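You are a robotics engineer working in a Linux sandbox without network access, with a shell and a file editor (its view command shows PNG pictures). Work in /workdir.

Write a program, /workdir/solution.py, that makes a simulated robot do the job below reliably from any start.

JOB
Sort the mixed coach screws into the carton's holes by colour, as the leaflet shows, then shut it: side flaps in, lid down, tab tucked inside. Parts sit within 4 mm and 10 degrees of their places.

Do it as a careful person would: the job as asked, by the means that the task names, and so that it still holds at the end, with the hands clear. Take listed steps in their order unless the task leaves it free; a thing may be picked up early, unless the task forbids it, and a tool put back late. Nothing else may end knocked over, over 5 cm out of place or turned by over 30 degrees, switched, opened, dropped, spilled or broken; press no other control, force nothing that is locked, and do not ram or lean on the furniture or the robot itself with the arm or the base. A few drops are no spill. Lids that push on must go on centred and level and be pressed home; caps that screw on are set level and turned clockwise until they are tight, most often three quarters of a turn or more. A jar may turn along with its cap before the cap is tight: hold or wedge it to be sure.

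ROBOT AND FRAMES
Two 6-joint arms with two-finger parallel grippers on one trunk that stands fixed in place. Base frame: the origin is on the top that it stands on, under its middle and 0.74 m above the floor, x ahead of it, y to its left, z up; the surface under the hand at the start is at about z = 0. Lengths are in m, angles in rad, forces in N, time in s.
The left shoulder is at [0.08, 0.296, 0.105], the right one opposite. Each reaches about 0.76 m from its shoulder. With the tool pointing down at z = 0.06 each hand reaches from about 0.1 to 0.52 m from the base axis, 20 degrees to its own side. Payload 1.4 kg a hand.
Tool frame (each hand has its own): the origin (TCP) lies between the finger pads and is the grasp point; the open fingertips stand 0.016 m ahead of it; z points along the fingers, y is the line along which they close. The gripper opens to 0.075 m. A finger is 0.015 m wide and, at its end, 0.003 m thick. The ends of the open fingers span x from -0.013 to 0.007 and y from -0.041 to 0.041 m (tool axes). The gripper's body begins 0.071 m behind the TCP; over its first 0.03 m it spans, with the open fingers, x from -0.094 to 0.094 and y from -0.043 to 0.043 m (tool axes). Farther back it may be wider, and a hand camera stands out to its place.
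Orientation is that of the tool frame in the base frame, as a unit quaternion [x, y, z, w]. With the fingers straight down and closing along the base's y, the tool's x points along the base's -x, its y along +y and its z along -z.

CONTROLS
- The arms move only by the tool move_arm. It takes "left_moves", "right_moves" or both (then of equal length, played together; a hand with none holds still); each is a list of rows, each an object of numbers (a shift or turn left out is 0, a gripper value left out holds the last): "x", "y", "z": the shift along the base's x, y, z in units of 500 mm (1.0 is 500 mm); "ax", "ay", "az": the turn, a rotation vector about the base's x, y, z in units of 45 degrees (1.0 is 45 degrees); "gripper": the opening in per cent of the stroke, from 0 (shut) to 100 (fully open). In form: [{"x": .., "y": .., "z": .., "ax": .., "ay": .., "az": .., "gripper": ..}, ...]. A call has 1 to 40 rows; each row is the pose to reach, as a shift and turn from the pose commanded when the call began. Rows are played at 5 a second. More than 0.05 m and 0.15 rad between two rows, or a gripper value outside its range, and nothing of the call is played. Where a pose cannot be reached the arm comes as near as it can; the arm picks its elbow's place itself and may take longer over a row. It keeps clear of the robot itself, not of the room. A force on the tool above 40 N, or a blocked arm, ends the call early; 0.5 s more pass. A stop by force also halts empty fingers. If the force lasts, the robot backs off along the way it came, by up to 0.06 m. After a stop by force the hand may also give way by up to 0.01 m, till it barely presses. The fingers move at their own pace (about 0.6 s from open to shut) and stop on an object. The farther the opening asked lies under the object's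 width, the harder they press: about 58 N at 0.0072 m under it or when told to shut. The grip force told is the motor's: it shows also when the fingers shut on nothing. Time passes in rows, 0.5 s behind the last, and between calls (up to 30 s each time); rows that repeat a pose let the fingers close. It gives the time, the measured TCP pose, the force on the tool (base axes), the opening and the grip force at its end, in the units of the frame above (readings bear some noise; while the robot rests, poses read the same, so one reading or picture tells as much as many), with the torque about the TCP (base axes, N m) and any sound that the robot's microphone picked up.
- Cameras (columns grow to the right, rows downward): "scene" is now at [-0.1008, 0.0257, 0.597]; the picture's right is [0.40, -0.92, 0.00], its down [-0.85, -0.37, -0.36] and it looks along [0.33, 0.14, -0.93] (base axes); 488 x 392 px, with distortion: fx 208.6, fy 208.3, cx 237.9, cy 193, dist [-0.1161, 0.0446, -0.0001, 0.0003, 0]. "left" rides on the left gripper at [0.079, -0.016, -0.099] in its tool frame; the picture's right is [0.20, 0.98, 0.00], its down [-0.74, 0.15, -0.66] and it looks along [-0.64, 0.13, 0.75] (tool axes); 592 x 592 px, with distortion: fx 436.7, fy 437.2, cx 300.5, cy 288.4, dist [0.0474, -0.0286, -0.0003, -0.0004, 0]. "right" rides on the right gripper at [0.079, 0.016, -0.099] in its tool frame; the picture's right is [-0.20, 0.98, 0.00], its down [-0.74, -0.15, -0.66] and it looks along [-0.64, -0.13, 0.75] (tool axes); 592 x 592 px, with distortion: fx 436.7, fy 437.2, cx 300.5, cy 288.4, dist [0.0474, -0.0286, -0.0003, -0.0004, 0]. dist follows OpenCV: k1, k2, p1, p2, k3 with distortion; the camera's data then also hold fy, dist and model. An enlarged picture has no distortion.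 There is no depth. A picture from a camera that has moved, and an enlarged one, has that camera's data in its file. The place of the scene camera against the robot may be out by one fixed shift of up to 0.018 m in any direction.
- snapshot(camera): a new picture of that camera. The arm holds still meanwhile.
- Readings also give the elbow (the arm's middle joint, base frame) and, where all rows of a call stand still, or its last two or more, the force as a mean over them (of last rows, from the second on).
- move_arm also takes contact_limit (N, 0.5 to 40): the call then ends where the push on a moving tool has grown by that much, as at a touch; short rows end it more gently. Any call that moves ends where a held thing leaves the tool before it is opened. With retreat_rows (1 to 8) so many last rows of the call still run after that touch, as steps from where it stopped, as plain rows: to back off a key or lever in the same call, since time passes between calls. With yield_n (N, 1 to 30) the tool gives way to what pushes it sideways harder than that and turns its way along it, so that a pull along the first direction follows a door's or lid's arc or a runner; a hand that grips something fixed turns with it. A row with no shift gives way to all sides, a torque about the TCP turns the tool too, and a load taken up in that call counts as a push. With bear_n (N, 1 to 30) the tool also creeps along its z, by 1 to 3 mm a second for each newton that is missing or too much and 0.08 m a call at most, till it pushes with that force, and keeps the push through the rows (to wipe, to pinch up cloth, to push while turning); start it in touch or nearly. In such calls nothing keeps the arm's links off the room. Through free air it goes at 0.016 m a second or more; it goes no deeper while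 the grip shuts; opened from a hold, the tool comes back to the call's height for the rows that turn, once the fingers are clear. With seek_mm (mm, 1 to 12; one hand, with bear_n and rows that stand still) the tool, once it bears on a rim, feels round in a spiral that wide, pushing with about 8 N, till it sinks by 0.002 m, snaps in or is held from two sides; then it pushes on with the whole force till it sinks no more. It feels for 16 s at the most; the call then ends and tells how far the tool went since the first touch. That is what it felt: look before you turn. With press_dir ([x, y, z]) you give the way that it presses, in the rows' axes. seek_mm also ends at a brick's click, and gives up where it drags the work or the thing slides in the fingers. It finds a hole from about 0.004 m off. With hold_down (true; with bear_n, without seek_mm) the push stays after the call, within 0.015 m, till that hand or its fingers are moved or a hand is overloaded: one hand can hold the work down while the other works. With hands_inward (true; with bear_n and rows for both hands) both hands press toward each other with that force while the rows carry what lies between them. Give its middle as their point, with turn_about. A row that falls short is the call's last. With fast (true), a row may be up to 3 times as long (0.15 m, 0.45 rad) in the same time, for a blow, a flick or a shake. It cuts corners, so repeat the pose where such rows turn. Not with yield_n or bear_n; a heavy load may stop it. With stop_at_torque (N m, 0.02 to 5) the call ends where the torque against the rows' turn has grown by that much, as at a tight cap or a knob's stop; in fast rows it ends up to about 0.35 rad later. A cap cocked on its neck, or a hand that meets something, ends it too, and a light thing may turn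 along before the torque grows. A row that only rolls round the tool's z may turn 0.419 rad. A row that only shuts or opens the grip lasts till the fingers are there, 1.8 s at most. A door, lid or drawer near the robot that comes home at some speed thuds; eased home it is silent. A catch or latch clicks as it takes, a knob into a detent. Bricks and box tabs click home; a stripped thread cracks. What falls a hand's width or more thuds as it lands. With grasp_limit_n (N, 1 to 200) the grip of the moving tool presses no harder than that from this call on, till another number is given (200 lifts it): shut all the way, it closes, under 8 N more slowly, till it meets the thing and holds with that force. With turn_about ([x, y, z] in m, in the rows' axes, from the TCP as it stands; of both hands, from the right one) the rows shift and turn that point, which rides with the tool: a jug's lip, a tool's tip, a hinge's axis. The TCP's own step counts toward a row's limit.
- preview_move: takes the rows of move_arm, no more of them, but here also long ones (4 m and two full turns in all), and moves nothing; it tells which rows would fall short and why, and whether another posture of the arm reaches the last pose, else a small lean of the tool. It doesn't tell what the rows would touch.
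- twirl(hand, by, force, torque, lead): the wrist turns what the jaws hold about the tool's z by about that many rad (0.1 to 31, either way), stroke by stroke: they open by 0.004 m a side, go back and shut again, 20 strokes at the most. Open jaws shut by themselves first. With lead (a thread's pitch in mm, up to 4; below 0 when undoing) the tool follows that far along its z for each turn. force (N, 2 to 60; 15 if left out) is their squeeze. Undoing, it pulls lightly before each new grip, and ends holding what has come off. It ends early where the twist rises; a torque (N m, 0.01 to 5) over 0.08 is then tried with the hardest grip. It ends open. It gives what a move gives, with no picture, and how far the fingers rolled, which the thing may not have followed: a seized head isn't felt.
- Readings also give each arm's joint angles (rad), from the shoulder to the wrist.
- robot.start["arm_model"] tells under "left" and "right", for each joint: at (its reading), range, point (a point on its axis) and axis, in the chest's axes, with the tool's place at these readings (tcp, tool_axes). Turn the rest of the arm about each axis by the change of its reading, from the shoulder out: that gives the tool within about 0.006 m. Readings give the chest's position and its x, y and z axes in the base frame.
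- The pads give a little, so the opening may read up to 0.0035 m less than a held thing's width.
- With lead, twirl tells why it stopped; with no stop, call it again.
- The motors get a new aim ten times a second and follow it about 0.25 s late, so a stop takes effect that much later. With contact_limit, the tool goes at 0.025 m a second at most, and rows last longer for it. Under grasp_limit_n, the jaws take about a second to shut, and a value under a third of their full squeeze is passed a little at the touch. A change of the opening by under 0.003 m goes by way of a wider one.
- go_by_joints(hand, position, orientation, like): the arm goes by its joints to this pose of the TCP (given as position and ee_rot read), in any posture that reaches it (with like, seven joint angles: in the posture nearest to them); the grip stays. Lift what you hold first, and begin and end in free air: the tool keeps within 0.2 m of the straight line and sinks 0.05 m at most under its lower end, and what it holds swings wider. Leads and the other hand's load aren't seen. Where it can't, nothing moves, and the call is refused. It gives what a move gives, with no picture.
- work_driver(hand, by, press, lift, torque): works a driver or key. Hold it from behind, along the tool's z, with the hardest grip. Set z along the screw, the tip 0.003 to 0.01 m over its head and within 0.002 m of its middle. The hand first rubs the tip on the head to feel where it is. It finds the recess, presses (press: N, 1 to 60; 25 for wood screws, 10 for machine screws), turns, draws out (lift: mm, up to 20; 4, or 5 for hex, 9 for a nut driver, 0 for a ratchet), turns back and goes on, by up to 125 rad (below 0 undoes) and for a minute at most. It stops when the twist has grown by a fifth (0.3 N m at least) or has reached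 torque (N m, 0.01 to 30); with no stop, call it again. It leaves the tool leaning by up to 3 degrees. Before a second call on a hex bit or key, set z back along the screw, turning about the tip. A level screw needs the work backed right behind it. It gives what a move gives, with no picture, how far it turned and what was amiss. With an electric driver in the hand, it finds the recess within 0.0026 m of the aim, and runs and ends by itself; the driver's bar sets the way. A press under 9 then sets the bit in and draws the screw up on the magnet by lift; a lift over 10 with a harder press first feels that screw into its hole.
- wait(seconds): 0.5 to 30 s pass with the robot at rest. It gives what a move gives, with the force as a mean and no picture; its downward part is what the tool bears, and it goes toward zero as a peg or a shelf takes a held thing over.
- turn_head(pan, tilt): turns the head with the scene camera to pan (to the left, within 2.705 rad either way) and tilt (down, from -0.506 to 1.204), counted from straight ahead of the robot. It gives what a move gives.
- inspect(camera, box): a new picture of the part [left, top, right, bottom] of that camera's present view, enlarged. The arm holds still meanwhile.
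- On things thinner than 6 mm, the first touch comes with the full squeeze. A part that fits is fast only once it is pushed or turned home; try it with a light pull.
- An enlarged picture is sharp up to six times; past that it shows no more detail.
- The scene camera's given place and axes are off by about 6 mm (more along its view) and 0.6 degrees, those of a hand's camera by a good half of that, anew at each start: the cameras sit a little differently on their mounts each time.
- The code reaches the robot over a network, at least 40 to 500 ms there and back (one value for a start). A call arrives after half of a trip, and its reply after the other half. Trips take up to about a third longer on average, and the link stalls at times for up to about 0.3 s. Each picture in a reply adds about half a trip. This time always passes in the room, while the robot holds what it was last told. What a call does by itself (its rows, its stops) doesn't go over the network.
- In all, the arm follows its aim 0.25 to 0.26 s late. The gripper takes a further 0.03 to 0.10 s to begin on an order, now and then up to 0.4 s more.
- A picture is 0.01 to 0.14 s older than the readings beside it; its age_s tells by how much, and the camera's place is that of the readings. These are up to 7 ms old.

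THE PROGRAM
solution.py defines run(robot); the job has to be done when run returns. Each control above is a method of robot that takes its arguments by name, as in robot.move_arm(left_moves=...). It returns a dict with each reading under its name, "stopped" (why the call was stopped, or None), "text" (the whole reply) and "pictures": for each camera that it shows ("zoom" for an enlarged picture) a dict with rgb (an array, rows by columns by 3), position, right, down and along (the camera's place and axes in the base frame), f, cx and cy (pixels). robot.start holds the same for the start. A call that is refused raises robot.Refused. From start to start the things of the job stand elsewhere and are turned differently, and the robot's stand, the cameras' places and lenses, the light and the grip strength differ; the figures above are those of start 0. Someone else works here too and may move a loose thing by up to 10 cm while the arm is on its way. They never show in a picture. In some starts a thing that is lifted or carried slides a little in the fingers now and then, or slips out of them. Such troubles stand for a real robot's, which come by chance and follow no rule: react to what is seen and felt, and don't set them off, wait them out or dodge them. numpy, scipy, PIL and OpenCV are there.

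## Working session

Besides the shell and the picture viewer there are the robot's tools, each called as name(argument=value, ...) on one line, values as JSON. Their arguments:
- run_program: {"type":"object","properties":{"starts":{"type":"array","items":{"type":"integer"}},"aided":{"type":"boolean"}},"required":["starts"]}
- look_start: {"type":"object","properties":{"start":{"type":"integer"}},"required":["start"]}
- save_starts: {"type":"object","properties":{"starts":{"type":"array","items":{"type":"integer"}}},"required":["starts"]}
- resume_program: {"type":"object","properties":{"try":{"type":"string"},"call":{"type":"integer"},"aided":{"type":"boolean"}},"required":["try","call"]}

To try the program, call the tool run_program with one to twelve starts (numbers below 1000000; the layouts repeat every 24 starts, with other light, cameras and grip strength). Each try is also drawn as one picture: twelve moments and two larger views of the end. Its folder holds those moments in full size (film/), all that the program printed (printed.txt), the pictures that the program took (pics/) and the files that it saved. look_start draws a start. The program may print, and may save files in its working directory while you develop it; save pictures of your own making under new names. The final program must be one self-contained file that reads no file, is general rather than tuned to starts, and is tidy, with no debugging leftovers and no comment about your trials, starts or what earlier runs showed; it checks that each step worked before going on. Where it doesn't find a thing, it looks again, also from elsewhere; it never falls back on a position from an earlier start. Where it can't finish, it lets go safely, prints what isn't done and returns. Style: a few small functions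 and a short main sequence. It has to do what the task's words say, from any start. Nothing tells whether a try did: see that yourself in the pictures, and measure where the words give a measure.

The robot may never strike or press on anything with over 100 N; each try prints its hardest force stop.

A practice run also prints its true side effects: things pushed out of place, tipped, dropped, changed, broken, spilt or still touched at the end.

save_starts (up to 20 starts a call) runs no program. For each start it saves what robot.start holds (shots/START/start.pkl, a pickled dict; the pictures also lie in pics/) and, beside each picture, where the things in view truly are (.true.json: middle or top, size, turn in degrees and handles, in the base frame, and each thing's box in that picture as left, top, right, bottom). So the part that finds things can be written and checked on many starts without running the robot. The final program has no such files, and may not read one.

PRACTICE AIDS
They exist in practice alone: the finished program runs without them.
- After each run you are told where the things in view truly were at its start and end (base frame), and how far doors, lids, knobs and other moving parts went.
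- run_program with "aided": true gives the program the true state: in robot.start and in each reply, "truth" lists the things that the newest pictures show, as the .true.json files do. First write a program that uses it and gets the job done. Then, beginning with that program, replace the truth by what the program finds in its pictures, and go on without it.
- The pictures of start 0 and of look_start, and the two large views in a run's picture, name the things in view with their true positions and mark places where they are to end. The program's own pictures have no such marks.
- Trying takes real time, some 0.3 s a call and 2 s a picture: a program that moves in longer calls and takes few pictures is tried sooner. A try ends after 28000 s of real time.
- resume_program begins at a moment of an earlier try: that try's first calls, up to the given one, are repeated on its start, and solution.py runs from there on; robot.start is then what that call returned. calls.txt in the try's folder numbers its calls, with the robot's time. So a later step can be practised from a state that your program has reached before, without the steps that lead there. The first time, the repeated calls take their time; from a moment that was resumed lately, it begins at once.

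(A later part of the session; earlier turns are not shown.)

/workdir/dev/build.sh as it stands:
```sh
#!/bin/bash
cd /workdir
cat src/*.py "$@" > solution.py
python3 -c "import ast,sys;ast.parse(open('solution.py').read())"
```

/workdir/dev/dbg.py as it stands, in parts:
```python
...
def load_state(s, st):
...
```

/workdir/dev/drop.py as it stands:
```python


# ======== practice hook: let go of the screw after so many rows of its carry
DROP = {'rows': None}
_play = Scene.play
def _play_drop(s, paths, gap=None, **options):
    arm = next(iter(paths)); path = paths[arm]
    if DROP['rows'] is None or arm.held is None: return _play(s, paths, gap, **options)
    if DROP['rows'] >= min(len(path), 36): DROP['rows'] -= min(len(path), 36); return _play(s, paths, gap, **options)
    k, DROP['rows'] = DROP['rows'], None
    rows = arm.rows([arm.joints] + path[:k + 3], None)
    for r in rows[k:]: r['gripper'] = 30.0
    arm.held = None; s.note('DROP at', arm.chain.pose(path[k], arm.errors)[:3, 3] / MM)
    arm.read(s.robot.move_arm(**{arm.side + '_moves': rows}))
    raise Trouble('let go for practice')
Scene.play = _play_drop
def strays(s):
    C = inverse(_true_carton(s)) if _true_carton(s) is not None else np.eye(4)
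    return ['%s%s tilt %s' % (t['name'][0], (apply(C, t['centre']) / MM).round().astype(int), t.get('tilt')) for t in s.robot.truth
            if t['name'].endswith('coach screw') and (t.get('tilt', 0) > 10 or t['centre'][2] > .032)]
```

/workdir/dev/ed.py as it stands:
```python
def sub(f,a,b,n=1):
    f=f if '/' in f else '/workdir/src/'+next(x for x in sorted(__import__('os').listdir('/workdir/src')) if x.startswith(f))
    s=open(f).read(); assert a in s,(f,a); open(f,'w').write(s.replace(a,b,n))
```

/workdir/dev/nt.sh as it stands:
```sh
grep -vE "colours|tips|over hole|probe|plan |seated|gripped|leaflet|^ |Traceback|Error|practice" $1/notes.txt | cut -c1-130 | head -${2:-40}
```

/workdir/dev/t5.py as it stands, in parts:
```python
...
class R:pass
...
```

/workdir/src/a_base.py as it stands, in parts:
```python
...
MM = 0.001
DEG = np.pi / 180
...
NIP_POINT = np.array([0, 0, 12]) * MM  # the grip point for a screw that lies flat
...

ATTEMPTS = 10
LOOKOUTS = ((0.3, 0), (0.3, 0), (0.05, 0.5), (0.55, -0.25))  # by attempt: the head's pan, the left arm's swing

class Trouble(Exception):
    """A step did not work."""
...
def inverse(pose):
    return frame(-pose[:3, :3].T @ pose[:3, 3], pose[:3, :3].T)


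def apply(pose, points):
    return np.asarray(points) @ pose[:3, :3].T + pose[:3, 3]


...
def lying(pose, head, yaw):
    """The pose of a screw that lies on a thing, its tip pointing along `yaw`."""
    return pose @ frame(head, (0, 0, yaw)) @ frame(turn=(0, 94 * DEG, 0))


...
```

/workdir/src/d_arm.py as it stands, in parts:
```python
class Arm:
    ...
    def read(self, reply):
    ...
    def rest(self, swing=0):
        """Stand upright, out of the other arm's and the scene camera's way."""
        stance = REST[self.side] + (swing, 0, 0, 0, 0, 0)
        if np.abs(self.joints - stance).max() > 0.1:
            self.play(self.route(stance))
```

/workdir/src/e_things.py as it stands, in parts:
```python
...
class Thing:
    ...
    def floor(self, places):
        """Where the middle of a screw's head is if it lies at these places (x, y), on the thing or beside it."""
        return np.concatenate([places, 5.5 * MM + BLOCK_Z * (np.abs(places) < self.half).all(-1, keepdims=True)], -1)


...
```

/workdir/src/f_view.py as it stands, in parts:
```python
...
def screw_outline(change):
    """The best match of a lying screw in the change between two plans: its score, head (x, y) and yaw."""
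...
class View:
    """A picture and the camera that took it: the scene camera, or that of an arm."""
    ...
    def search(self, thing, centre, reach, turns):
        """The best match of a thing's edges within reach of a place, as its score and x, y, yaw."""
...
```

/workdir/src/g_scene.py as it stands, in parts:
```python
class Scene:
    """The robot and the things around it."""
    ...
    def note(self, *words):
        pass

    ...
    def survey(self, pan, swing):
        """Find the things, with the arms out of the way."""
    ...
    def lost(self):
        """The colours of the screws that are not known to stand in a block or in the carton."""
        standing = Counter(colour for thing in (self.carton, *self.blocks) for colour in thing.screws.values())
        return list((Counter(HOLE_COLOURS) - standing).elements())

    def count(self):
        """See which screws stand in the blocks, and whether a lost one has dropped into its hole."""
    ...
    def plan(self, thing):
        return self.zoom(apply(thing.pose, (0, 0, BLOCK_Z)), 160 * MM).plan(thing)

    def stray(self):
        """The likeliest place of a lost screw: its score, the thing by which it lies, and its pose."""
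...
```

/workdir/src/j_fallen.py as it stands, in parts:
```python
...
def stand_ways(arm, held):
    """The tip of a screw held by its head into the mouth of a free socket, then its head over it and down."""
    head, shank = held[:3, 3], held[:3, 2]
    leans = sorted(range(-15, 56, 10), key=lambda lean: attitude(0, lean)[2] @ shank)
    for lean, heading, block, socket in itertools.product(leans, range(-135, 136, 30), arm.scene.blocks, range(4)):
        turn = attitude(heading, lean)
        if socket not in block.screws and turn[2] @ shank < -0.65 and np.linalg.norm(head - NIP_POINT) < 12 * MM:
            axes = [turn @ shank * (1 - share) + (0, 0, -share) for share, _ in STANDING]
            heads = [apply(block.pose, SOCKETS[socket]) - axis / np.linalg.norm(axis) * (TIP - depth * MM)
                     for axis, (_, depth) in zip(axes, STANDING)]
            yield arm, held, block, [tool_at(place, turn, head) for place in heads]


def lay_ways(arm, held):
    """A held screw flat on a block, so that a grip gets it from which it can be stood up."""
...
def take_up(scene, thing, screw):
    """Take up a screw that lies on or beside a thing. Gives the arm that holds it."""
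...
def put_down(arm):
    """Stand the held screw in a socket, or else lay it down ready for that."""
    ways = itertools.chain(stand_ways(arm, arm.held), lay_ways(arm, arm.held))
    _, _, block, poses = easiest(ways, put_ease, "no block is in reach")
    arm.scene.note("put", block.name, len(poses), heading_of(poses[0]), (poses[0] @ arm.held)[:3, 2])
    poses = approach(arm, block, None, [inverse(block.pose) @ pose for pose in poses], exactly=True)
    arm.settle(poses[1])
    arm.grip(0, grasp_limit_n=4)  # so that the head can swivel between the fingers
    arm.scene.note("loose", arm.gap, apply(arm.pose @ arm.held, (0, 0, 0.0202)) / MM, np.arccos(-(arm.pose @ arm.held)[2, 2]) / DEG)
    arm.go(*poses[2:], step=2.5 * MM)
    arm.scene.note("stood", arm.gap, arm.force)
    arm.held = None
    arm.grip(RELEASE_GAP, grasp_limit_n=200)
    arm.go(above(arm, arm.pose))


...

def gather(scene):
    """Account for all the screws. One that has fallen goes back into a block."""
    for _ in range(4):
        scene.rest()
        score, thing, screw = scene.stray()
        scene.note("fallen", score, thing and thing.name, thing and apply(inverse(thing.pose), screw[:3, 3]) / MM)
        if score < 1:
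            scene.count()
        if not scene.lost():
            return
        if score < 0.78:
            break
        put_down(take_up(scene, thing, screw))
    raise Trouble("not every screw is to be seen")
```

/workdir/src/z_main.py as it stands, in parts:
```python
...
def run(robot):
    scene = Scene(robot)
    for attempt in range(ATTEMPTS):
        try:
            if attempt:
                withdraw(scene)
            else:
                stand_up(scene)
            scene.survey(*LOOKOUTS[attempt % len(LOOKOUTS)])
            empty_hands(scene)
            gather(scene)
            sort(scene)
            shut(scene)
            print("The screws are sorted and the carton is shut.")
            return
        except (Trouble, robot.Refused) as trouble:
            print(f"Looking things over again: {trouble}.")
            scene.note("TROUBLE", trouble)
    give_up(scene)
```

```bash
cd /workdir && cp dev/final_v1.py solution.py; for s in 75 76 80 82 83 84; do echo "== $s"; bash dev/nt.sh runs/048_start$s 200 | grep -vE "fallen 0 None|filled| down |locate|real" | head -34; done
```

```text
== 75
#39 t79 DROP at [198.81 193.61 142.94]
#50 t87 fallen 1.87 carton [-22.   23.   33.5] y[215 190  33] t86
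#50 t87 take left [-101 -5] -1.41e-33 [ 0.  0. 12.]
#62 t146 nipped 0.0135 [ 0.82  0.   12.31] y[215 191  33] t86
#63 t150 put second block 7 [-45 55] [-0.31  0.31 -0.9 ]
#72 t163 loose 0.014 [277.42 282.83  53.38] 25.9 y[283 284  54] t26
#73 t168 stood 0.014 [-0.1 -0.4  0. ] y[276 292  33] t3
#79 t175 fallen 0.171 carton [-111.    84.     5.5]
#125 t270 DROP at [199.32 318.19 134.84]
#137 t280 fallen 0.855 first block [-128.  -125.     5.5]
#226 t472 DROP at [203.26 127.39 117.14]
#239 t486 fallen 1.77 carton [27.  36.  33.5] b[211 124  33] t86
#239 t486 take left [-6.25 25] -1.59e-33 [-21.75   0.    22.14]
#251 t548 nipped 0.006 [-21.32   0.    22.5 ] b[212 124  33] t86
#252 t551 put first block 3 [-164 25] [ 0.96  0.28 -0.07]
#262 t572 loose 0.0072 [119.07 -64.22  43.86] 86 b[126 -62  45] t86
#263 t574 stood 0.0072 [-0.3 -0.1  0.5] b[126 -64  39] t86
#269 t584 fallen 1.98 first block [  0.  -46.   33.5] b[126 -64  33] t86
#269 t584 take left [-164 10] -1.26e-33 [ 0.  0. 12.]
#278 t617 nipped 0.0136 [-0.04  0.   10.94] b[126 -63  33] t85
#279 t620 put first block 7 [-135 55] [ 0.46  0.46 -0.75]
#289 t634 loose 0.0142 [ 115.08 -103.39   48.36] 40.6 b[ 123 -102   50] t40
#290 t639 stood 0.0142 [-1.   0.5  0.6] b[134 -87  36] t5
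#296 t649 fallen 0.914 first block [-116.   -94.     5.5]
#364 t783 DROP at [206.51  92.16 117.08]
#377 t796 fallen 1.36 carton [64.  38.  33.5] z[216  96  33] t86
#377 t796 take left [-26.2 25] -1.44e-33 [-21.75   0.    22.14]
#388 t852 nipped 0.0062 [-21.7    0.    22.57] z[216  95  33] t85
#389 t855 put first block 3 [-164 25] [ 0.96  0.28 -0.07]
#399 t876 loose 0.0074 [117.92 -64.87  43.7 ] 85.8 z[129 -62  45] t85
#400 t877 stood 0.0074 [ 0.8 -2.9  0.5] z[129 -63  37] t85
#406 t888 fallen 1.19 first block [ -2.  -42.   33.5] z[129 -62  33] t86
#406 t888 take left [-164 10] -1.26e-33 [ 0.  0. 12.]
#415 t922 nipped 0.0133 [-0.99  0.   10.5 ] z[129 -61  33] t85
== 76
#37 t74 DROP at [175.94 163.28 120.61]
#48 t82 fallen 1.65 carton [-24.   22.   33.5] y[189 152  33] t86
#48 t82 take left [53.9 3.95] -0.266 [ 0.  0. 12.]
#58 t136 nipped 0.0119 [ 0.72  0.   15.27] y[189 147  35] t91
#59 t138 put second block 7 [-15 55] [-0.63  0.17 -0.75]
#68 t151 loose 0.0124 [266.22 395.72  49.96] 40.9 y[266 393  51] t40
#69 t156 stood 0.0124 [-0.3  1.2  0.1] y[250 396  36] t6
#75 t162 fallen 0.427 carton [-74.   35.   33.5]
#118 t252 DROP at [249.71 409.74 186.1 ]
#130 t263 fallen 1.79 second block [49.  -8.  33.5] y[222 399  33] t86
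#130 t263 take left [56.3 25] 0 [ 0.  0. 12.]
#138 t308 nipped 0.0139 [ 0.53  0.   13.66] y[223 399  33] t86
#139 t310 put second block 7 [-75 -15] [ 0.19 -0.69 -0.69]
#148 t325 loose 0.0144 [242.57 420.72  48.31] 45.9 y[244 413  48] t46
#149 t331 stood 0.014 [-0.2  0.1  0. ] y[249 397  33] t2
#155 t338 fallen 0.444 second block [ 41.  -71.    5.5]
#176 t386 DROP at [287.3  378.05 176.03]
#188 t396 fallen 1.88 second block [67.  43.   5.5] y[275 346   5] t86
#188 t396 take left [-37.1 19] 0.213 [ 0.  0. 12.]
#198 t448 nipped 0.0134 [ 2.9   0.   14.99] y[275 346   5] t85
#199 t451 put second block 7 [-75 -15] [ 0.19 -0.69 -0.69]
#209 t464 loose 0.0135 [245.74 421.47  49.14] 45.8 y[252 422  49] t44
#210 t470 stood 0.0135 [-0.2 -0.1  1.6] y[263 390  43] t51
#216 t478 fallen 1.64 second block [32.  19.  33.5] y[259 383  33] t86
#216 t478 take left [146 -5] -1.26e-33 [ 0.  0. 12.]
#228 t517 nipped 0.0134 [ 1.1   0.   12.37] y[259 382  33] t85
#229 t520 put second block 7 [-15 55] [-0.42  0.11 -0.9 ]
#239 t536 loose 0.0141 [225.46 459.38  53.69] 26 y[222 454  54] t23
#240 t540 stood 0.0126 [ 1.1 -0.1  0.9] y[211 458  33] t3
#246 t547 fallen 0.55 second block [  22.  -114.     5.5]
#266 t597 DROP at [280.18 195.77 226.19]
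#278 t610 fallen 0.266 carton [-42.  -40.   33.5] y[283 188   5] t86
#281 t610 TROUBLE not every screw is to be seen
#290 t639 fallen 0.268 carton [-42.  -40.   33.5] y[283 188   5] t86
== 80
#104 t190 DROP at [173.1   34.94 153.9 ]
#115 t201 fallen 0.92 carton [69.  55.   5.5] y[170  47  45] t34
#118 t201 take right [-5.68 -23.9] 0.213 [ 0.  0. 12.]
#130 t265 nipped 0.0002 [ 2.61  0.   15.18] y[170  47  45] t34
#131 t267 TROUBLE the fingers did not get the fallen screw
#143 t276 fallen 1.29 first block [ 23.  129.    5.5] y[168  47  45] t33
#143 t276 take left [11.9 10] -1.26e-33 [-23.64   0.    16.17]
#155 t326 nipped 0 [-23.41   0.    16.4 ] y[168  47  45] t33
#156 t327 TROUBLE the fingers did not get the fallen screw
== 82
#39 t71 DROP at [195.88 201.14 116.6 ]
#50 t79 fallen 1.76 carton [-62.   35.   33.5] y[205 199  33] t86
#50 t79 take left [-137 10] 0 [23.64  0.    7.83]
#58 t132 nipped 0.0066 [22.9   0.    8.37] y[206 199  33] t86
#59 t135 put first block 3 [-99.8 10] [-0.17 -0.98 -0.07]
#69 t152 loose 0.0069 [293.01 -64.37  44.02] 85.9 y[296 -65  44] t86
#70 t153 stood 0.0069 [ 0.4 -1.6  0. ] y[297 -66  37] t86
#76 t161 fallen 1.71 first block [-43.    0.   33.5] y[297 -67  33] t86
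#76 t161 take left [-105 40] 0 [ 0.  0. 12.]
#88 t192 nipped 0.0135 [ 3.68  0.   12.87] y[297 -68  33] t85
#89 t195 put second block 7 [-105 -15] [-0.13 -0.5  -0.86]
#96 t208 loose 0.0141 [214.57 375.34  51.09] 30.6 y[218 373  52] t30
#97 t212 stood 0.0141 [ 0.2  0.3 -0.4] y[215 358  33] t4
#103 t220 fallen 0.555 carton [-75.   34.    5.5]
#148 t309 DROP at [221.66 292.43 148.34]
#160 t319 fallen 1.34 carton [-137.   -85.     5.5] y[242 287   5] t86
#160 t319 TROUBLE no hand gets at the fallen screw
#170 t370 fallen 1.72 second block [105.   59.    5.5] y[242 287   5] t86
#170 t370 take left [15.7 -5.29] -0.0261 [-23.91   0.     9.91]
#179 t415 nipped 0.0067 [-21.59   0.    10.19] y[241 289   5] t85
#180 t418 put second block 3 [98.7 -5] [ 0.15 -0.99 -0.07]
#188 t440 loose 0.0075 [177.53 405.55  43.45] 86.4 y[181 408  45] t86
#189 t442 stood 0.0075 [-0.5 -0.6  1.3] y[182 410  37] t85
#195 t449 fallen 1.7 second block [-51.    1.   33.5] y[181 410  33] t86
#195 t449 take left [93.8 -5] -1.26e-33 [ 0.  0. 12.]
#206 t485 nipped 0.0135 [ 0.47  0.   12.11] y[181 410  34] t87
#207 t488 put second block 7 [-45 45] [-0.42  0.42 -0.81]
#217 t502 loose 0.0143 [222.87 348.19  51.54] 35.9 y[223 349  51] t37
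#219 t508 TROUBLE the screw slipped out of the fingers
== 83
#38 t67 DROP at [271.3  260.65 136.31]
#49 t73 fallen 0.142 first block [  76.  -149.     5.5]
#72 t142 DROP at [277.06 256.89 144.01]
#84 t150 fallen 1.9 second block [ 69.  104.    5.5] y[332 198   5] t86
#84 t150 take left [-89 25] 0 [ 0.  0. 12.]
#95 t196 nipped 0.0136 [ 0.93  0.   12.55] y[333 196   5] t86
#96 t199 put second block 7 [-105 -15] [-0.19 -0.69 -0.69]
#106 t211 loose 0.0143 [266.17 289.57  47.84] 46 y[262 285  48] t46
#108 t217 TROUBLE the screw slipped out of the fingers
#120 t228 fallen 1.66 second block [-12.   13.   33.5] y[248 284  33] t86
#120 t228 take left [90.8 -5] -1.41e-33 [-31.88   0.     9.21]
#128 t270 nipped 0.0065 [-30.99   0.     8.6 ] y[247 284  33] t86
#129 t273 put second block 3 [85.8 -5] [-0.07 -0.99 -0.07]
#139 t287 loose 0.0065 [236.67 323.01  44.35] 86.1 y[235 320  45] t86
#140 t288 stood 0.0065 [ 0.3 -1.2 -0.1] y[235 320  36] t86
#146 t295 fallen 1.75 second block [-43.   -2.   33.5] y[235 320  33] t86
#146 t295 take left [85.8 -20] -2.28e-34 [ 0.  0. 12.]
#154 t319 nipped 0.0134 [ 1.23  0.   13.18] y[234 319  33] t85
#155 t322 put second block 7 [-75 55] [-0.05  0.18 -0.98]
#164 t336 loose 0.0141 [259.39 264.67  55.67] 11 y[257 262  58] t10
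#165 t339 stood 0.0141 [ 0.6 -0.2  0.2] y[256 267  35] t5
#171 t347 fallen 1.04 carton [  12.  -113.     5.5]
#171 t347 TROUBLE no hand gets at the fallen screw
== 84
#152 t322 DROP at [218.64 232.39 156.21]
#163 t331 fallen 2.07 second block [80.   9.   5.5] b[220 255   5] t86
#163 t331 take left [-64.8 25.3] -0.0261 [ 0.  0. 12.]
#174 t387 nipped 0.014 [ 2.6   0.   12.94] b[222 255   6] t88
#175 t390 put second block 7 [-105 -15] [-0.19 -0.69 -0.69]
#185 t406 loose 0.0149 [235.49 334.15  48.39] 45.8 b[249 332  51] t52
#186 t411 stood 0.0148 [ 0.2 -0.3  0.2] b[240 298  42] t54
#192 t421 fallen 1.17 second block [53.  42.  33.5] b[247 298  33] t86
#192 t421 take left [-97.7 -20] -7.38e-35 [ 0.  0. 12.]
#201 t452 nipped 0.0061 [ 0.45  0.   12.26] b[246 299  33] t85
#202 t455 put first block 7 [-135 55] [ 0.13  0.13 -0.98]
#211 t473 loose 0.007 [ 216.93 -198.19   55.13] 10.8 b[ 227 -196   60] t160
#212 t477 stood 0.007 [-0.3 -0.1  1.3] b[ 231 -195   51] t158
#218 t487 fallen 1.51 first block [-26.   25.   33.5] b[ 219 -210   33] t88
#218 t487 take right [51.9 -5] -1.41e-33 [ 0.  0. 12.]
#230 t522 nipped 0.0118 [ 0.72  0.   12.18] b[ 218 -210   33] t87
#231 t525 put first block 7 [-45 55] [-0.31  0.31 -0.9 ]
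#238 t540 loose 0.0127 [ 257.74 -246.11   52.27] 25.9 b[ 264 -244   50] t28
#239 t544 stood 0.0127 [-0.2  1.4  1.4]
#245 t552 fallen 0.356 carton [  54.  -143.     5.5]
```

```bash
cd /workdir
bash dev/nt.sh runs/048_start75 200 | grep -vE "filled| down " | tail -n 12
python3 - <<'E'
exec(open('/workdir/dev/ed.py').read())
sub('j','turn[2] @ shank < -0.65 and np.linalg.norm(head - NIP_POINT) < 12 * MM','turn[2] @ shank < -np.cos(33 * DEG)')
sub('j','''    ways = itertools.chain(stand_ways(arm, arm.held), lay_ways(arm, arm.held))
''','''    by_head = arm.gap > 10 * MM
    ways = itertools.chain(stand_ways(arm, arm.held) if by_head else (), lay_ways(arm, arm.held))
''')
t=open('src/j_fallen.py').read();a=t.index('def gather(')
t=t[:a]+'''def gather(scene):
    """Account for all the screws. One that has fallen goes back into a block."""
    for _ in range(5):
        scene.rest()
        score, thing, screw = scene.stray()
        scene.note("fallen", score, thing and thing.name, thing and apply(inverse(thing.pose), screw[:3, 3]) / MM)
        if score < 1.1:
            scene.count()
            break
        put_down(take_up(scene, thing, screw))
    if scene.lost():
        raise Trouble("not every screw is to be seen")
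'''
open('src/j_fallen.py','w').write(t)
sub('z','''    scene = Scene(robot)
''','''    scene, lookouts = Scene(robot), itertools.cycle(LOOKOUTS)
''')
sub('z','scene.survey(*LOOKOUTS[attempt % len(LOOKOUTS)])','scene.survey(*next(lookouts))')
sub('z','''            gather(scene)
''','''            gather(scene)
            lookouts = itertools.cycle(LOOKOUTS)
''')
sub('a','''ATTEMPTS = 10
LOOKOUTS = ((0.3, 0), (0.3, 0), (0.05, 0.5), (0.55, -0.25))  # by attempt: the head's pan, the left arm's swing''',
'''ATTEMPTS = 12
# The head's pan and the left arm's swing, one pair after the other while something is not seen.
LOOKOUTS = ((0.3, 0), (0.3, 0), (0.05, 0.5), (0.55, -0.25))''')
E
export OMP_NUM_THREADS=1; (timeout 550 python3 dev/t21.py 0 2 4 6 8 10 > /tmp/o1 2>&1 & timeout 550 python3 dev/t21.py 1 3 5 7 9 11 > /tmp/o2 2>&1; wait); tail -qn1 /tmp/o1 /tmp/o2; head -c 400 /tmp/o1
```

```text
#406 t888 fallen 1.19 first block [ -2.  -42.   33.5] z[129 -62  33] t86
#406 t888 take left [-164 10] -1.26e-33 [ 0.  0. 12.]
#415 t922 nipped 0.0133 [-0.99  0.   10.5 ] z[129 -61  33] t85
#416 t925 put first block 7 [-135 55] [ 0.46  0.46 -0.75]
#421 t932 locate left first block 40 1 2.02  prior err [-7.85 -1.81] -0.2
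#426 t939 loose 0.0143 [ 113.84 -102.71   48.75] 40.9 z[ 121 -102   51] t40
#427 t944 stood 0.0143 [-0.4 -1.3  0.8] z[144 -81  45] t43
#433 t953 fallen 0.949 second block [  80.  -129.     5.5] z[142 -84  33] t86
#436 t953 TROUBLE no hand gets at the fallen screw
#445 t996 fallen 0.988 second block [  80.  -129.     5.5] z[142 -84  33] t86
#448 t996 TROUBLE no hand gets at the fallen screw
real 1680 s cpu 388
{'in': Counter({'tltS': 4, 'tS': 2}), 'out': Counter({'tltS': 4, 'T!': 1, 'tS': 1}), 'block': Counter({'tltS': 3, 'tS': 2, 'T!': 1})}
{'in': Counter({'T!': 3, 'tltS': 2, 'tS': 1}), 'out': Counter({'tltS': 3, 'tS': 2, 'T!': 1}), 'block': Counter({'tS': 4, 'tltS': 2})}
0 in 6 tltS ready l0r0l1r1l2r2l3r3 2/9s | 0 out 2 tltS ready l0r0l1r1l2r2l3r3 1/10s | 0 block 0 tS ready l0l1l2l3 2/3s | 2 in 6 tltS ready l0r0l1r1l2r2l3r3 2/9s | 2 out 5 T! ready l0r0l1r1l2r2l3r3 2/17s | 2 block 7 tltS ready l0r0l1r1l2r2l3r3 2/8s | 4 in 5 tltS ready l0r0l1r1l2r2l3r3 2/6s | 4 out 0 tltS ready l0r0l1r1l2r2r3 1/4s | 4 block 1 tltS ready l0r0l1r1l2r2l3r3 1/5s | 6 in 3 tS ready l0r0l1
```

```bash
cd /workdir && cat dev/t8.py; sed -n 1,36p dev/dbg.py; ls -la runs/048_start75/*.pkl; df -h /workdir | tail -1
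```

```text
exec(open('dev/t5.py').read().split("if __name__")[0])
def state(run,k=None):
    start,states=pickle.load(open(run+'/states.pkl','rb'));r=R();r.start=start;r.truth=[];r.log=[];r.time=0;r._r=r
    s=Scene(r);load_state(s,states[k or max(states)]);return s
def overlay(run,k,name=None,scale=1.5):
    s,v,_=view_at(run,k);s2=state(run,k)
    im=cv2.resize((v.rgb*(0.6+0.4*v.free[...,None])).astype(np.uint8)[...,::-1],None,fx=scale,fy=scale,interpolation=cv2.INTER_CUBIC)
    for sc,col in((s,(0,0,255)),(s2,(0,255,0))):
        for th in sc.things:
            if name and th.name!=name:continue
            b=sc.belief;eye=v.pose(b)[:3,3];P=apply(th.pose,th.edges(apply(inverse(th.pose),eye),b)[:,0]);P=P[~hidden(eye,P,sc.boxes())]
            for p in v.pixels(P,b):cv2.circle(im,(int((p[0]+.5)*scale),int((p[1]+.5)*scale)),1,col,-1)
    return im


# ======== development harness (not part of the final program)
import pickle, time, traceback, os
np.set_printoptions(precision=2, suppress=True, linewidth=200)
SCENE, STATES, BASE = [], {}, [0]
_scene_init = Scene.__init__
def _scene_init2(s, r): _scene_init(s, r); SCENE[:] = [s]
Scene.__init__ = _scene_init2
def dump_state(s):
    return dict(belief=(dict(s.belief.slots), s.belief.mean.copy(), s.belief.cov.copy()), things=[t.name for t in s.things],
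                screws={t.name: dict(t.screws) for t in [s.carton] + s.blocks}, angles=dict(s.carton.angles),
                arms={k: (a.joints.copy(), a.gap, None if a.held is None else a.held.copy(), a.force, a.colour) for k, a in s.arms.items()},
                overview=OVER[0])
OVER = [None]
def load_state(s, st):
    s.belief.slots, s.belief.mean, s.belief.cov = dict(st['belief'][0]), st['belief'][1].copy(), st['belief'][2].copy()
    allt = {t.name: t for t in [s.carton, s.leaflet] + s.blocks}
    s.things = [allt[n] for n in st['things']]
    for n, v in st['screws'].items(): allt[n].screws = dict(v)
    s.carton.flaps = {k: st['angles'][k] for k in ('left', 'right')}
    if 'lid' not in s.belief.slots: s.carton.expect_lid(st['angles']['lid'])
    for k, v in st['arms'].items(): a = s.arms[k]; a.joints, a.gap, a.held, a.force = v[:4]; a.colour = (v[4:] or [None])[0]
    if st['overview'] is not None: OVER[0] = st['overview']; s.overview = View(s, st['overview'])
class Recorder:
    def __init__(s, robot):
        s._r = robot; s.start = robot.start; s.Refused = robot.Refused; s.log = []; s.truth = robot.start.get('truth', []); s.time = 0
    def __getattr__(s, name):
        def call(**kw):
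            if SCENE: STATES[BASE[0] + len(s.log)] = dump_state(SCENE[0])
            r = getattr(s._r, name)(**kw)
            if name == 'snapshot' and kw['camera'] == 'scene': OVER[0] = r['pictures']['scene']
            s.log.append((name, kw, r)); s.truth = r.get('truth', s.truth); s.time = r.get('time', s.time)
            if r.get('stopped'): NOTE.write('   STOP %s\n' % r['stopped'])
            for l in r['text'].split('\n'):
                if 'sound' in l.lower() or 'heard' in l.lower(): NOTE.write('   TEXT %s\n' % l[:300])
-rw-r--r-- 1 agent agent 129520239 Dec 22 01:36 runs/048_start75/log.pkl
-rw-r--r-- 1 agent agent  24513604 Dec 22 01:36 runs/048_start75/states.pkl
/dev/vda        252G  9.8G   72G  12% /
```

```bash
cd /workdir && cat > dev/t23.py <<'E'
# stray scores with and without filling the reference's gaps
exec(open('dev/t8.py').read().split("def state")[0]);Scene.note=lambda *a:None
import re
def fill(p):
    idx=ndimage.distance_transform_edt(np.isnan(p[0]),return_distances=False,return_indices=True)
    return p[:,idx[0],idx[1]]
for run in sys.argv[1:]:
    run=glob.glob('runs/'+run+'*')[0];_,log=pickle.load(open(run+'/log.pkl','rb'));start,states=pickle.load(open(run+'/states.pkl','rb'))
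    r=R();r.start=start;r.truth=[];r.log=[];r.time=0;r._r=r;s=Scene(r)
    def plans(k):
        out=[]
        for i,th in enumerate((s.carton,*s.blocks)):
            load_state(s,states[k-3+i]);out.append(View(s,log[k-3+i][2]['pictures']['zoom']).plan(th))
        return out
    L=[l for l in open(run+'/notes.txt') if ' fallen ' in l and 'TROUBLE' not in l]
    ref=plans(int(L[0].split()[0][1:])+5);o=[]
    for l in L[1:]:
        k=int(l.split()[0][1:])
        if 'None' in l:continue
        new=plans(k);m=re.search(r'[ybz]\[([^\]]*)\] t(\d+)',l);true=np.array(m.group(1).split(),float)[:2]*MM if m else None;row=[]
        for f in (lambda p:p,fill):
            sc,head,yaw,th=max(((*screw_outline(n-f(b)),th) for n,b,th in zip(new,ref,(s.carton,*s.blocks))),key=lambda x:x[0])
            c=apply(lying(th.pose,th.floor(head),yaw),(0,0,.02))[:2]
            row.append('%.2f%s'%(sc,'' if true is None else '+' if np.linalg.norm(c-true)<.014 else '-'))
        o.append('>'.join(row))
    print(run[5:],' '.join(o),flush=True);del log,states
E
export OMP_NUM_THREADS=1; (timeout 560 python3 dev/t23.py 048_start75 048_start80 048_start82 047_start81 045_start78 > /tmp/o1 2>&1 & timeout 560 python3 dev/t23.py 048_start76 048_start83 048_start84 047_start79 045_start76 > /tmp/o2 2>&1; wait); tail -qn 7 /tmp/o1 /tmp/o2
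```

```text
048_start75 1.87+>1.87+ 0.17>0.56 0.86>0.86 1.77+>1.77+ 1.98+>1.98+ 0.91>0.98 1.36+>1.36+ 1.19+>1.19+ 0.95->1.26+ 0.99->1.05-
048_start80 0.92+>0.92+ 1.29->1.29-
048_start82 1.76+>1.76+ 1.71+>1.71+ 0.56>0.62 1.34->1.34- 1.72+>1.77+ 1.70+>1.71+
047_start81 0.60>0.60 1.30+>1.30+ 1.73+>1.73+ 1.21+>1.83+ 0.45>0.49 0.60>0.60 0.62>0.62 0.55>0.55
045_start78 1.52+>1.52+ 1.41+>1.41+ 1.43+>1.51+
048_start76 1.65+>1.65+ 0.43>0.59 1.79+>1.79+ 0.44>1.02 1.88+>1.88+ 1.64+>1.62+ 0.55>0.63 0.27->0.27- 0.27->0.27-
048_start83 0.14>0.98 1.90+>1.90+ 1.66+>1.69+ 1.75+>1.76+ 1.04>1.04
048_start84 2.07+>2.07+ 1.17+>1.56+ 1.51+>1.72+ 0.36>0.72
047_start79 0.80>0.80 0.85>0.85 0.79>0.79 0.68>0.68
045_start76 1.60+>1.60+ 1.68+>1.68+ 1.53+>1.53+ 1.39->1.39- 1.64->1.64- 1.53->1.66-
```

```bash
cd /workdir && cat > dev/x9.py <<'E'
_place, _pick, _fold_lid, RNG, N = place, pick, fold_lid, [], Counter()
def rng(s):
    if not RNG: RNG.append(np.random.default_rng(int(abs(s.robot.start['left_ft_force'][0]) * 1000 + s.robot.start['left_position'][0] * 1e5)))
    return RNG[0]
def shove(s, th):
    a, d = rng(s).uniform(0, 6.28), rng(s).uniform(0.04, 0.1)
    s.belief.mean[s.belief.slots[th.name]] += (d * np.cos(a), d * np.sin(a), rng(s).uniform(-.2, .2)); s.note('SHOVE', th.name, d, a)
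def pick(arm, block, *a):
    N['pick'] += 1
    if N['pick'] == 2: shove(arm.scene, block)
    _pick(arm, block, *a)
def place(arm, *a):
    N['place'] += 1
    if N['place'] == 3: shove(arm.scene, arm.scene.carton)
    DROP['rows'] = int(rng(arm.scene).integers(2, 17)) if N['place'] in (6, 9) else None
    _place(arm, *a); DROP['rows'] = None
def fold_lid(s):
    N['lid'] += 1
    if N['lid'] == 1: shove(s, s.carton)
    _fold_lid(s)
_note0 = Scene.note
def _note1(s, *words):
    if words[0] == 'locate' and words[3] > 40 and words[4] > 0.7: return
    if words[0] in ('fallen', 'nipped', 'loose', 'stood', 'down'):
        words += tuple('%s%s t%s' % (t['name'][0], (np.array(t['centre']) * 1000).round().astype(int), t.get('tilt')) for t in s.robot.truth if t['name'].endswith('coach screw') and (t.get('tilt', 0) > 10 or t['centre'][2] > .032))
    _note0(s, *words)
Scene.note = _note1
E
dev/build.sh dev/dbg.py dev/drop.py dev/x9.py; rm -f runs/04[2357]_start*/log.pkl
```

```text
(no output)
```

run_program(starts=[85,86,87,88], aided=true)

```text
start 85: the program ran to its end; ended at 817 s after 324 calls; force stops 0; side effects: none; picture: runs/049_start85/film.png
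truly, at the start (base frame, m): coach screw carton middle [0.167, 0.109, 0.028], turned -95.0 degrees; yellow coach screw middle [0.292, 0.389, 0.029], turned -85.0 degrees; yellow coach screw middle [0.116, -0.137, 0.029], turned -112.0 degrees; yellow coach screw middle [0.181, -0.109, 0.029], turned -112.0 degrees; black coach screw middle [0.242, 0.384, 0.029], turned -85.0 degrees; black coach screw middle [0.162, -0.156, 0.029], turned -112.0 degrees; zinc coach screw middle [0.288, 0.438, 0.029], turned -85.0 degrees; zinc coach screw middle [0.135, -0.091, 0.029], turned -112.0 degrees; screw block middle [0.265, 0.411, 0.014], turned -85.0 degrees; left coach screw carton flap middle [0.174, 0.195, 0.069], turned to 132.0 degrees (shut 0.0, open 200.0); leaflet middle [0.45, 0.407, 0.133], turned -90.0 degrees; coach screw carton tab middle [0.263, 0.101, 0.132], turned to 36.0 degrees (shut 5.0, open 100.0); coach screw carton lid middle [0.239, 0.103, 0.092], turned to 128.0 degrees (shut 0.0, open 200.0); right coach screw carton flap middle [0.161, 0.022, 0.068], turned to 138.0 degrees (shut 0.0, open 200.0); screw block middle [0.149, -0.123, 0.014], turned -112.0 degrees
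truly, at the end (base frame, m): coach screw carton middle [0.169, 0.11, 0.028], turned -95.0 degrees; yellow coach screw middle [0.153, 0.163, 0.027], turned 146.0 degrees; yellow coach screw middle [0.193, 0.159, 0.027], turned -95.0 degrees; yellow coach screw middle [0.151, 0.13, 0.027], turned 145.0 degrees; yellow coach screw middle [0.19, 0.125, 0.027], turned -33.0 degrees; black coach screw middle [0.242, 0.384, 0.029], turned -85.0 degrees; black coach screw middle [0.246, 0.19, 0.005], turned -18.0 degrees; zinc coach screw middle [0.288, 0.438, 0.029], turned -85.0 degrees; zinc coach screw middle [0.135, -0.091, 0.029], turned -112.0 degrees; leaflet middle [0.45, 0.407, 0.133], turned -90.0 degrees; screw block middle [0.265, 0.411, 0.014], turned -85.0 degrees; coach screw carton tab middle [0.266, 0.102, 0.131], turned to 36.0 degrees (shut 5.0, open 100.0); left coach screw carton flap middle [0.176, 0.196, 0.069], turned to 132.0 degrees (shut 0.0, open 200.0); coach screw carton lid middle [0.241, 0.104, 0.091], turned to 129.0 degrees (shut 0.0, open 200.0); screw block middle [0.149, -0.123, 0.014], turned -112.0 degrees
truly, parts that move: left coach screw carton flap turns from 0 (shut) to 200 (open) degrees: 132 at the start, 132 to 132 on the way, 132 at the end; coach screw carton tab turns from 5 (shut) to 100 (open) degrees: 36 at the start, 36 to 36 on the way, 36 at the end; coach screw carton lid turns from 0 (shut) to 200 (open) degrees: 128 at the start, 128 to 129 on the way, 129 at the end; right coach screw carton flap turns from 0 (shut) to 200 (open) degrees: 138 at the start, 138 to 156.9 on the way, 156.9 at the end
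Looking things over again: the first block is not where it was.
Looking things over again: the carton is not where it was.
Looking things over again: let go for practice.
Looking things over again: the screw slipped out of the fingers.
Looking things over again: not every screw is to be seen.
Looking things over again: not every screw is to be seen.
Looking things over again: not every screw is to be seen.
Looking things over again: not every screw is to be seen.
Looking things over again: not every screw is to be seen.
Looking things over again: not every screw is to be seen.
Looking things over again: not every screw is to be seen.
Looking things over again: not every screw is to be seen.
Not done: the carton is not shut. Screws still to sort: black, black, zinc, zinc.

start 86: the program ran to its end; ended at 846 s after 345 calls; force stops 0; side effects: none; picture: runs/049_start86/film.png
truly, at the start (base frame, m): coach screw carton middle [0.124, 0.098, 0.028], turned -73.0 degrees; yellow coach screw middle [0.231, 0.326, 0.029], turned -114.0 degrees; yellow coach screw middle [0.256, 0.26, 0.029], turned -114.0 degrees; yellow coach screw middle [0.121, -0.112, 0.029], turned -94.0 degrees; yellow coach screw middle [0.175, -0.065, 0.029], turned -94.0 degrees; black coach screw middle [0.21, 0.28, 0.029], turned -114.0 degrees; black coach screw middle [0.171, -0.115, 0.029], turned -94.0 degrees; zinc coach screw middle [0.276, 0.305, 0.029], turned -114.0 degrees; zinc coach screw middle [0.125, -0.062, 0.029], turned -94.0 degrees; screw block middle [0.243, 0.293, 0.014], turned -114.0 degrees; leaflet middle [0.451, 0.341, 0.133], turned -90.0 degrees; coach screw carton tab middle [0.216, 0.126, 0.132], turned to 36.0 degrees (shut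 5.0, open 100.0); coach screw carton lid middle [0.192, 0.119, 0.092], turned to 128.0 degrees (shut 0.0, open 200.0); left coach screw carton flap middle [0.098, 0.18, 0.069], turned to 132.0 degrees (shut 0.0, open 200.0); right coach screw carton flap middle [0.149, 0.014, 0.068], turned to 138.0 degrees (shut 0.0, open 200.0); screw block middle [0.148, -0.089, 0.014], turned -94.0 degrees
truly, at the end (base frame, m): coach screw carton middle [0.124, 0.098, 0.028], turned -73.0 degrees; yellow coach screw middle [0.09, 0.141, 0.027], turned -132.0 degrees; yellow coach screw middle [0.127, 0.152, 0.027], turned 167.0 degrees; yellow coach screw middle [0.138, 0.121, 0.027], turned 91.0 degrees; yellow coach screw middle [0.1, 0.109, 0.027], turned -13.0 degrees; black coach screw middle [0.122, -0.086, 0.033], turned -98.0 degrees; black coach screw middle [0.171, -0.116, 0.029], turned -95.0 degrees; zinc coach screw middle [0.276, 0.305, 0.029], turned -114.0 degrees; zinc coach screw middle [0.125, -0.062, 0.029], turned -94.0 degrees; leaflet middle [0.451, 0.341, 0.133], turned -90.0 degrees; coach screw carton tab middle [0.219, 0.127, 0.13], turned to 36.2 degrees (shut 5.0, open 100.0); screw block middle [0.243, 0.293, 0.014], turned -114.0 degrees; coach screw carton lid middle [0.194, 0.12, 0.09], turned to 130.6 degrees (shut 0.0, open 200.0); left coach screw carton flap middle [0.098, 0.18, 0.069], turned to 132.0 degrees (shut 0.0, open 200.0)
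truly, parts that move: coach screw carton tab turns from 5 (shut) to 100 (open) degrees: 36 at the start, 36 to 36.2 on the way, 36.2 at the end; coach screw carton lid turns from 0 (shut) to 200 (open) degrees: 128 at the start, 128 to 130.6 on the way, 130.6 at the end; left coach screw carton flap turns from 0 (shut) to 200 (open) degrees: 132 at the start, 132 to 132 on the way, 132 at the end; right coach screw carton flap turns from 0 (shut) to 200 (open) degrees: 138 at the start, 138 to 138 on the way, 138 at the end
Looking things over again: the carton is not where it was.
Looking things over again: the screw slipped out of the fingers.
Looking things over again: the right arm finds no free way.
Looking things over again: the right arm finds no free way.
Looking things over again: no hand gets at the fallen screw.
Looking things over again: the right arm finds no free way.
Looking things over again: let go for practice.
Looking things over again: the right arm finds no free way.
Looking things over again: the right arm finds no free way.
Looking things over again: the right arm finds no free way.
Looking things over again: the right arm finds no free way.
Looking things over again: the right arm finds no free way.
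Not done: the carton is not shut. Screws still to sort: black, black, zinc, zinc.

start 87: the program ran to its end; ended at 1154 s after 545 calls; force stops 0; side effects: none; picture: runs/049_start87/film.png
truly, at the start (base frame, m): coach screw carton middle [0.178, 0.154, 0.028], turned -82.0 degrees; yellow coach screw middle [0.146, 0.476, 0.029], turned -98.0 degrees; yellow coach screw middle [0.188, 0.419, 0.029], turned -98.0 degrees; yellow coach screw middle [0.239, -0.072, 0.029], turned -72.0 degrees; yellow coach screw middle [0.271, -0.009, 0.029], turned -72.0 degrees; black coach screw middle [0.139, 0.426, 0.029], turned -98.0 degrees; black coach screw middle [0.286, -0.056, 0.029], turned -72.0 degrees; zinc coach screw middle [0.196, 0.469, 0.029], turned -98.0 degrees; zinc coach screw middle [0.223, -0.024, 0.029], turned -72.0 degrees; screw block middle [0.167, 0.448, 0.014], turned -98.0 degrees; leaflet middle [0.361, 0.335, 0.133], turned -94.0 degrees; left coach screw carton flap middle [0.165, 0.239, 0.069], turned to 132.0 degrees (shut 0.0, open 200.0); screw block middle [0.255, -0.04, 0.014], turned -72.0 degrees; coach screw carton lid middle [0.25, 0.164, 0.091], turned to 129.3 degrees (shut 0.0, open 200.0); coach screw carton tab middle [0.274, 0.168, 0.131], turned to 31.6 degrees (shut 5.0, open 100.0); right coach screw carton flap middle [0.19, 0.067, 0.068], turned to 138.0 degrees (shut 0.0, open 200.0)
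truly, at the end (base frame, m): coach screw carton middle [0.178, 0.154, 0.028], turned -82.0 degrees; yellow coach screw middle [0.151, 0.203, 0.027], turned 158.0 degrees; yellow coach screw middle [0.191, 0.207, 0.027], turned -82.0 degrees; yellow coach screw middle [0.196, 0.173, 0.027], turned -56.0 degrees; yellow coach screw middle [0.155, 0.168, 0.027], turned -22.0 degrees; black coach screw middle [0.199, 0.141, 0.027], turned -68.0 degrees; black coach screw middle [0.161, 0.134, 0.027], turned 116.0 degrees; zinc coach screw middle [0.204, 0.107, 0.027], turned -143.0 degrees; zinc coach screw middle [0.164, 0.101, 0.027], turned -83.0 degrees; leaflet middle [0.361, 0.335, 0.133], turned -94.0 degrees; coach screw carton tab middle [0.279, 0.168, 0.128], turned to 32.6 degrees (shut 5.0, open 100.0); coach screw carton lid middle [0.252, 0.164, 0.089], turned to 132.6 degrees (shut 0.0, open 200.0); left coach screw carton flap middle [0.17, 0.215, 0.066], turned to 35.6 degrees (shut 0.0, open 200.0); screw block middle [0.167, 0.447, 0.014], turned -98.0 degrees; right coach screw carton flap middle [0.186, 0.093, 0.066], turned to 35.3 degrees (shut 0.0, open 200.0); screw block middle [0.255, -0.04, 0.014], turned -72.0 degrees
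truly, parts that move: left coach screw carton flap turns from 0 (shut) to 200 (open) degrees: 132 at the start, -0 to 132.1 on the way, 35.6 at the end; coach screw carton lid turns from 0 (shut) to 200 (open) degrees: 129.3 at the start, 129.3 to 132.6 on the way, 132.6 at the end; coach screw carton tab turns from 5 (shut) to 100 (open) degrees: 31.6 at the start, 31.6 to 32.6 on the way, 32.6 at the end; right coach screw carton flap turns from 0 (shut) to 200 (open) degrees: 138 at the start, -0 to 151 on the way, 35.3 at the end
Looking things over again: the first block is not where it was.
Looking things over again: not every screw is to be seen.
Looking things over again: the carton is not where it was.
Looking things over again: let go for practice.
Looking things over again: the fingers did not get the fallen screw.
Looking things over again: let go for practice.
Looking things over again: the carton is not where it was.
Looking things over again: the leaflet is not to be seen.
Looking things over again: the leaflet is not to be seen.
Looking things over again: the leaflet is not to be seen.
Looking things over again: the carton is not where it was.
Looking things over again: the leaflet is not to be seen.
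Not done: the carton is not shut. Screws still to sort: none.

start 88: the program ran to its end; ended at 1039 s after 396 calls; force stops 1, the hardest at 40 N; side effects: none; picture: runs/049_start88/film.png
truly, at the start (base frame, m): coach screw carton middle [0.2, 0.159, 0.028], turned -112.0 degrees; yellow coach screw middle [0.113, 0.461, 0.029], turned -59.0 degrees; yellow coach screw middle [0.181, 0.444, 0.029], turned -59.0 degrees; yellow coach screw middle [0.154, -0.15, 0.029], turned -105.0 degrees; yellow coach screw middle [0.215, -0.114, 0.029], turned -105.0 degrees; black coach screw middle [0.202, -0.162, 0.029], turned -105.0 degrees; zinc coach screw middle [0.156, 0.487, 0.029], turned -59.0 degrees; zinc coach screw middle [0.167, -0.101, 0.029], turned -105.0 degrees; screw block middle [0.147, 0.452, 0.014], turned -59.0 degrees; screw block middle [0.184, -0.132, 0.014], turned -105.0 degrees; leaflet middle [0.415, 0.398, 0.133], turned -88.0 degrees; left coach screw carton flap middle [0.232, 0.239, 0.069], turned to 132.0 degrees (shut 0.0, open 200.0); coach screw carton tab middle [0.289, 0.123, 0.132], turned to 36.0 degrees (shut 5.0, open 100.0); right coach screw carton flap middle [0.167, 0.078, 0.068], turned to 138.0 degrees (shut 0.0, open 200.0); coach screw carton lid middle [0.267, 0.132, 0.092], turned to 128.0 degrees (shut 0.0, open 200.0)
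truly, at the end (base frame, m): coach screw carton middle [0.203, 0.144, 0.028], turned -113.0 degrees; yellow coach screw middle [0.242, 0.183, 0.027], turned -128.0 degrees; yellow coach screw middle [0.204, 0.199, 0.027], turned -104.0 degrees; yellow coach screw middle [0.192, 0.167, 0.027], turned -8.0 degrees; black coach screw middle [0.234, 0.269, 0.005], turned -93.0 degrees; black coach screw middle [0.179, 0.137, 0.027], turned -55.0 degrees; zinc coach screw middle [0.266, 0.251, 0.005], turned 124.0 degrees; zinc coach screw middle [0.202, 0.09, 0.027], turned -53.0 degrees; leaflet middle [0.415, 0.398, 0.133], turned -88.0 degrees; left coach screw carton flap middle [0.236, 0.224, 0.069], turned to 132.1 degrees (shut 0.0, open 200.0); coach screw carton tab middle [0.294, 0.106, 0.131], turned to 36.0 degrees (shut 5.0, open 100.0); coach screw carton lid middle [0.27, 0.116, 0.091], turned to 129.6 degrees (shut 0.0, open 200.0); screw block middle [0.147, 0.452, 0.014], turned -59.0 degrees; screw block middle [0.184, -0.132, 0.014], turned -105.0 degrees
truly, parts that move: left coach screw carton flap turns from 0 (shut) to 200 (open) degrees: 132 at the start, 132 to 132.1 on the way, 132.1 at the end; coach screw carton tab turns from 5 (shut) to 100 (open) degrees: 36 at the start, 36 to 36 on the way, 36 at the end; right coach screw carton flap turns from 0 (shut) to 200 (open) degrees: 138 at the start, 138 to 138.1 on the way, 138.1 at the end; coach screw carton lid turns from 0 (shut) to 200 (open) degrees: 128 at the start, 128 to 129.6 on the way, 129.6 at the end
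Looking things over again: the second block is not where it was.
Looking things over again: a move ended early: stopped in row 1 (right hand): the force on the tool passed its limit at 40 N (the readings are from after the stop); the commanded pose is now the measured one.
Looking things over again: no hand gets at the fallen screw.
Looking things over again: no hand gets at the fallen screw.
Looking things over again: no hand gets at the fallen screw.
Looking things over again: let go for practice.
Looking things over again: no hand gets at the fallen screw.
Looking things over again: no hand gets at the fallen screw.
Looking things over again: no hand gets at the fallen screw.
Looking things over again: let go for practice.
Looking things over again: no hand gets at the fallen screw.
Looking things over again: no hand gets at the fallen screw.
Not done: the carton is not shut. Screws still to sort: zinc.
```

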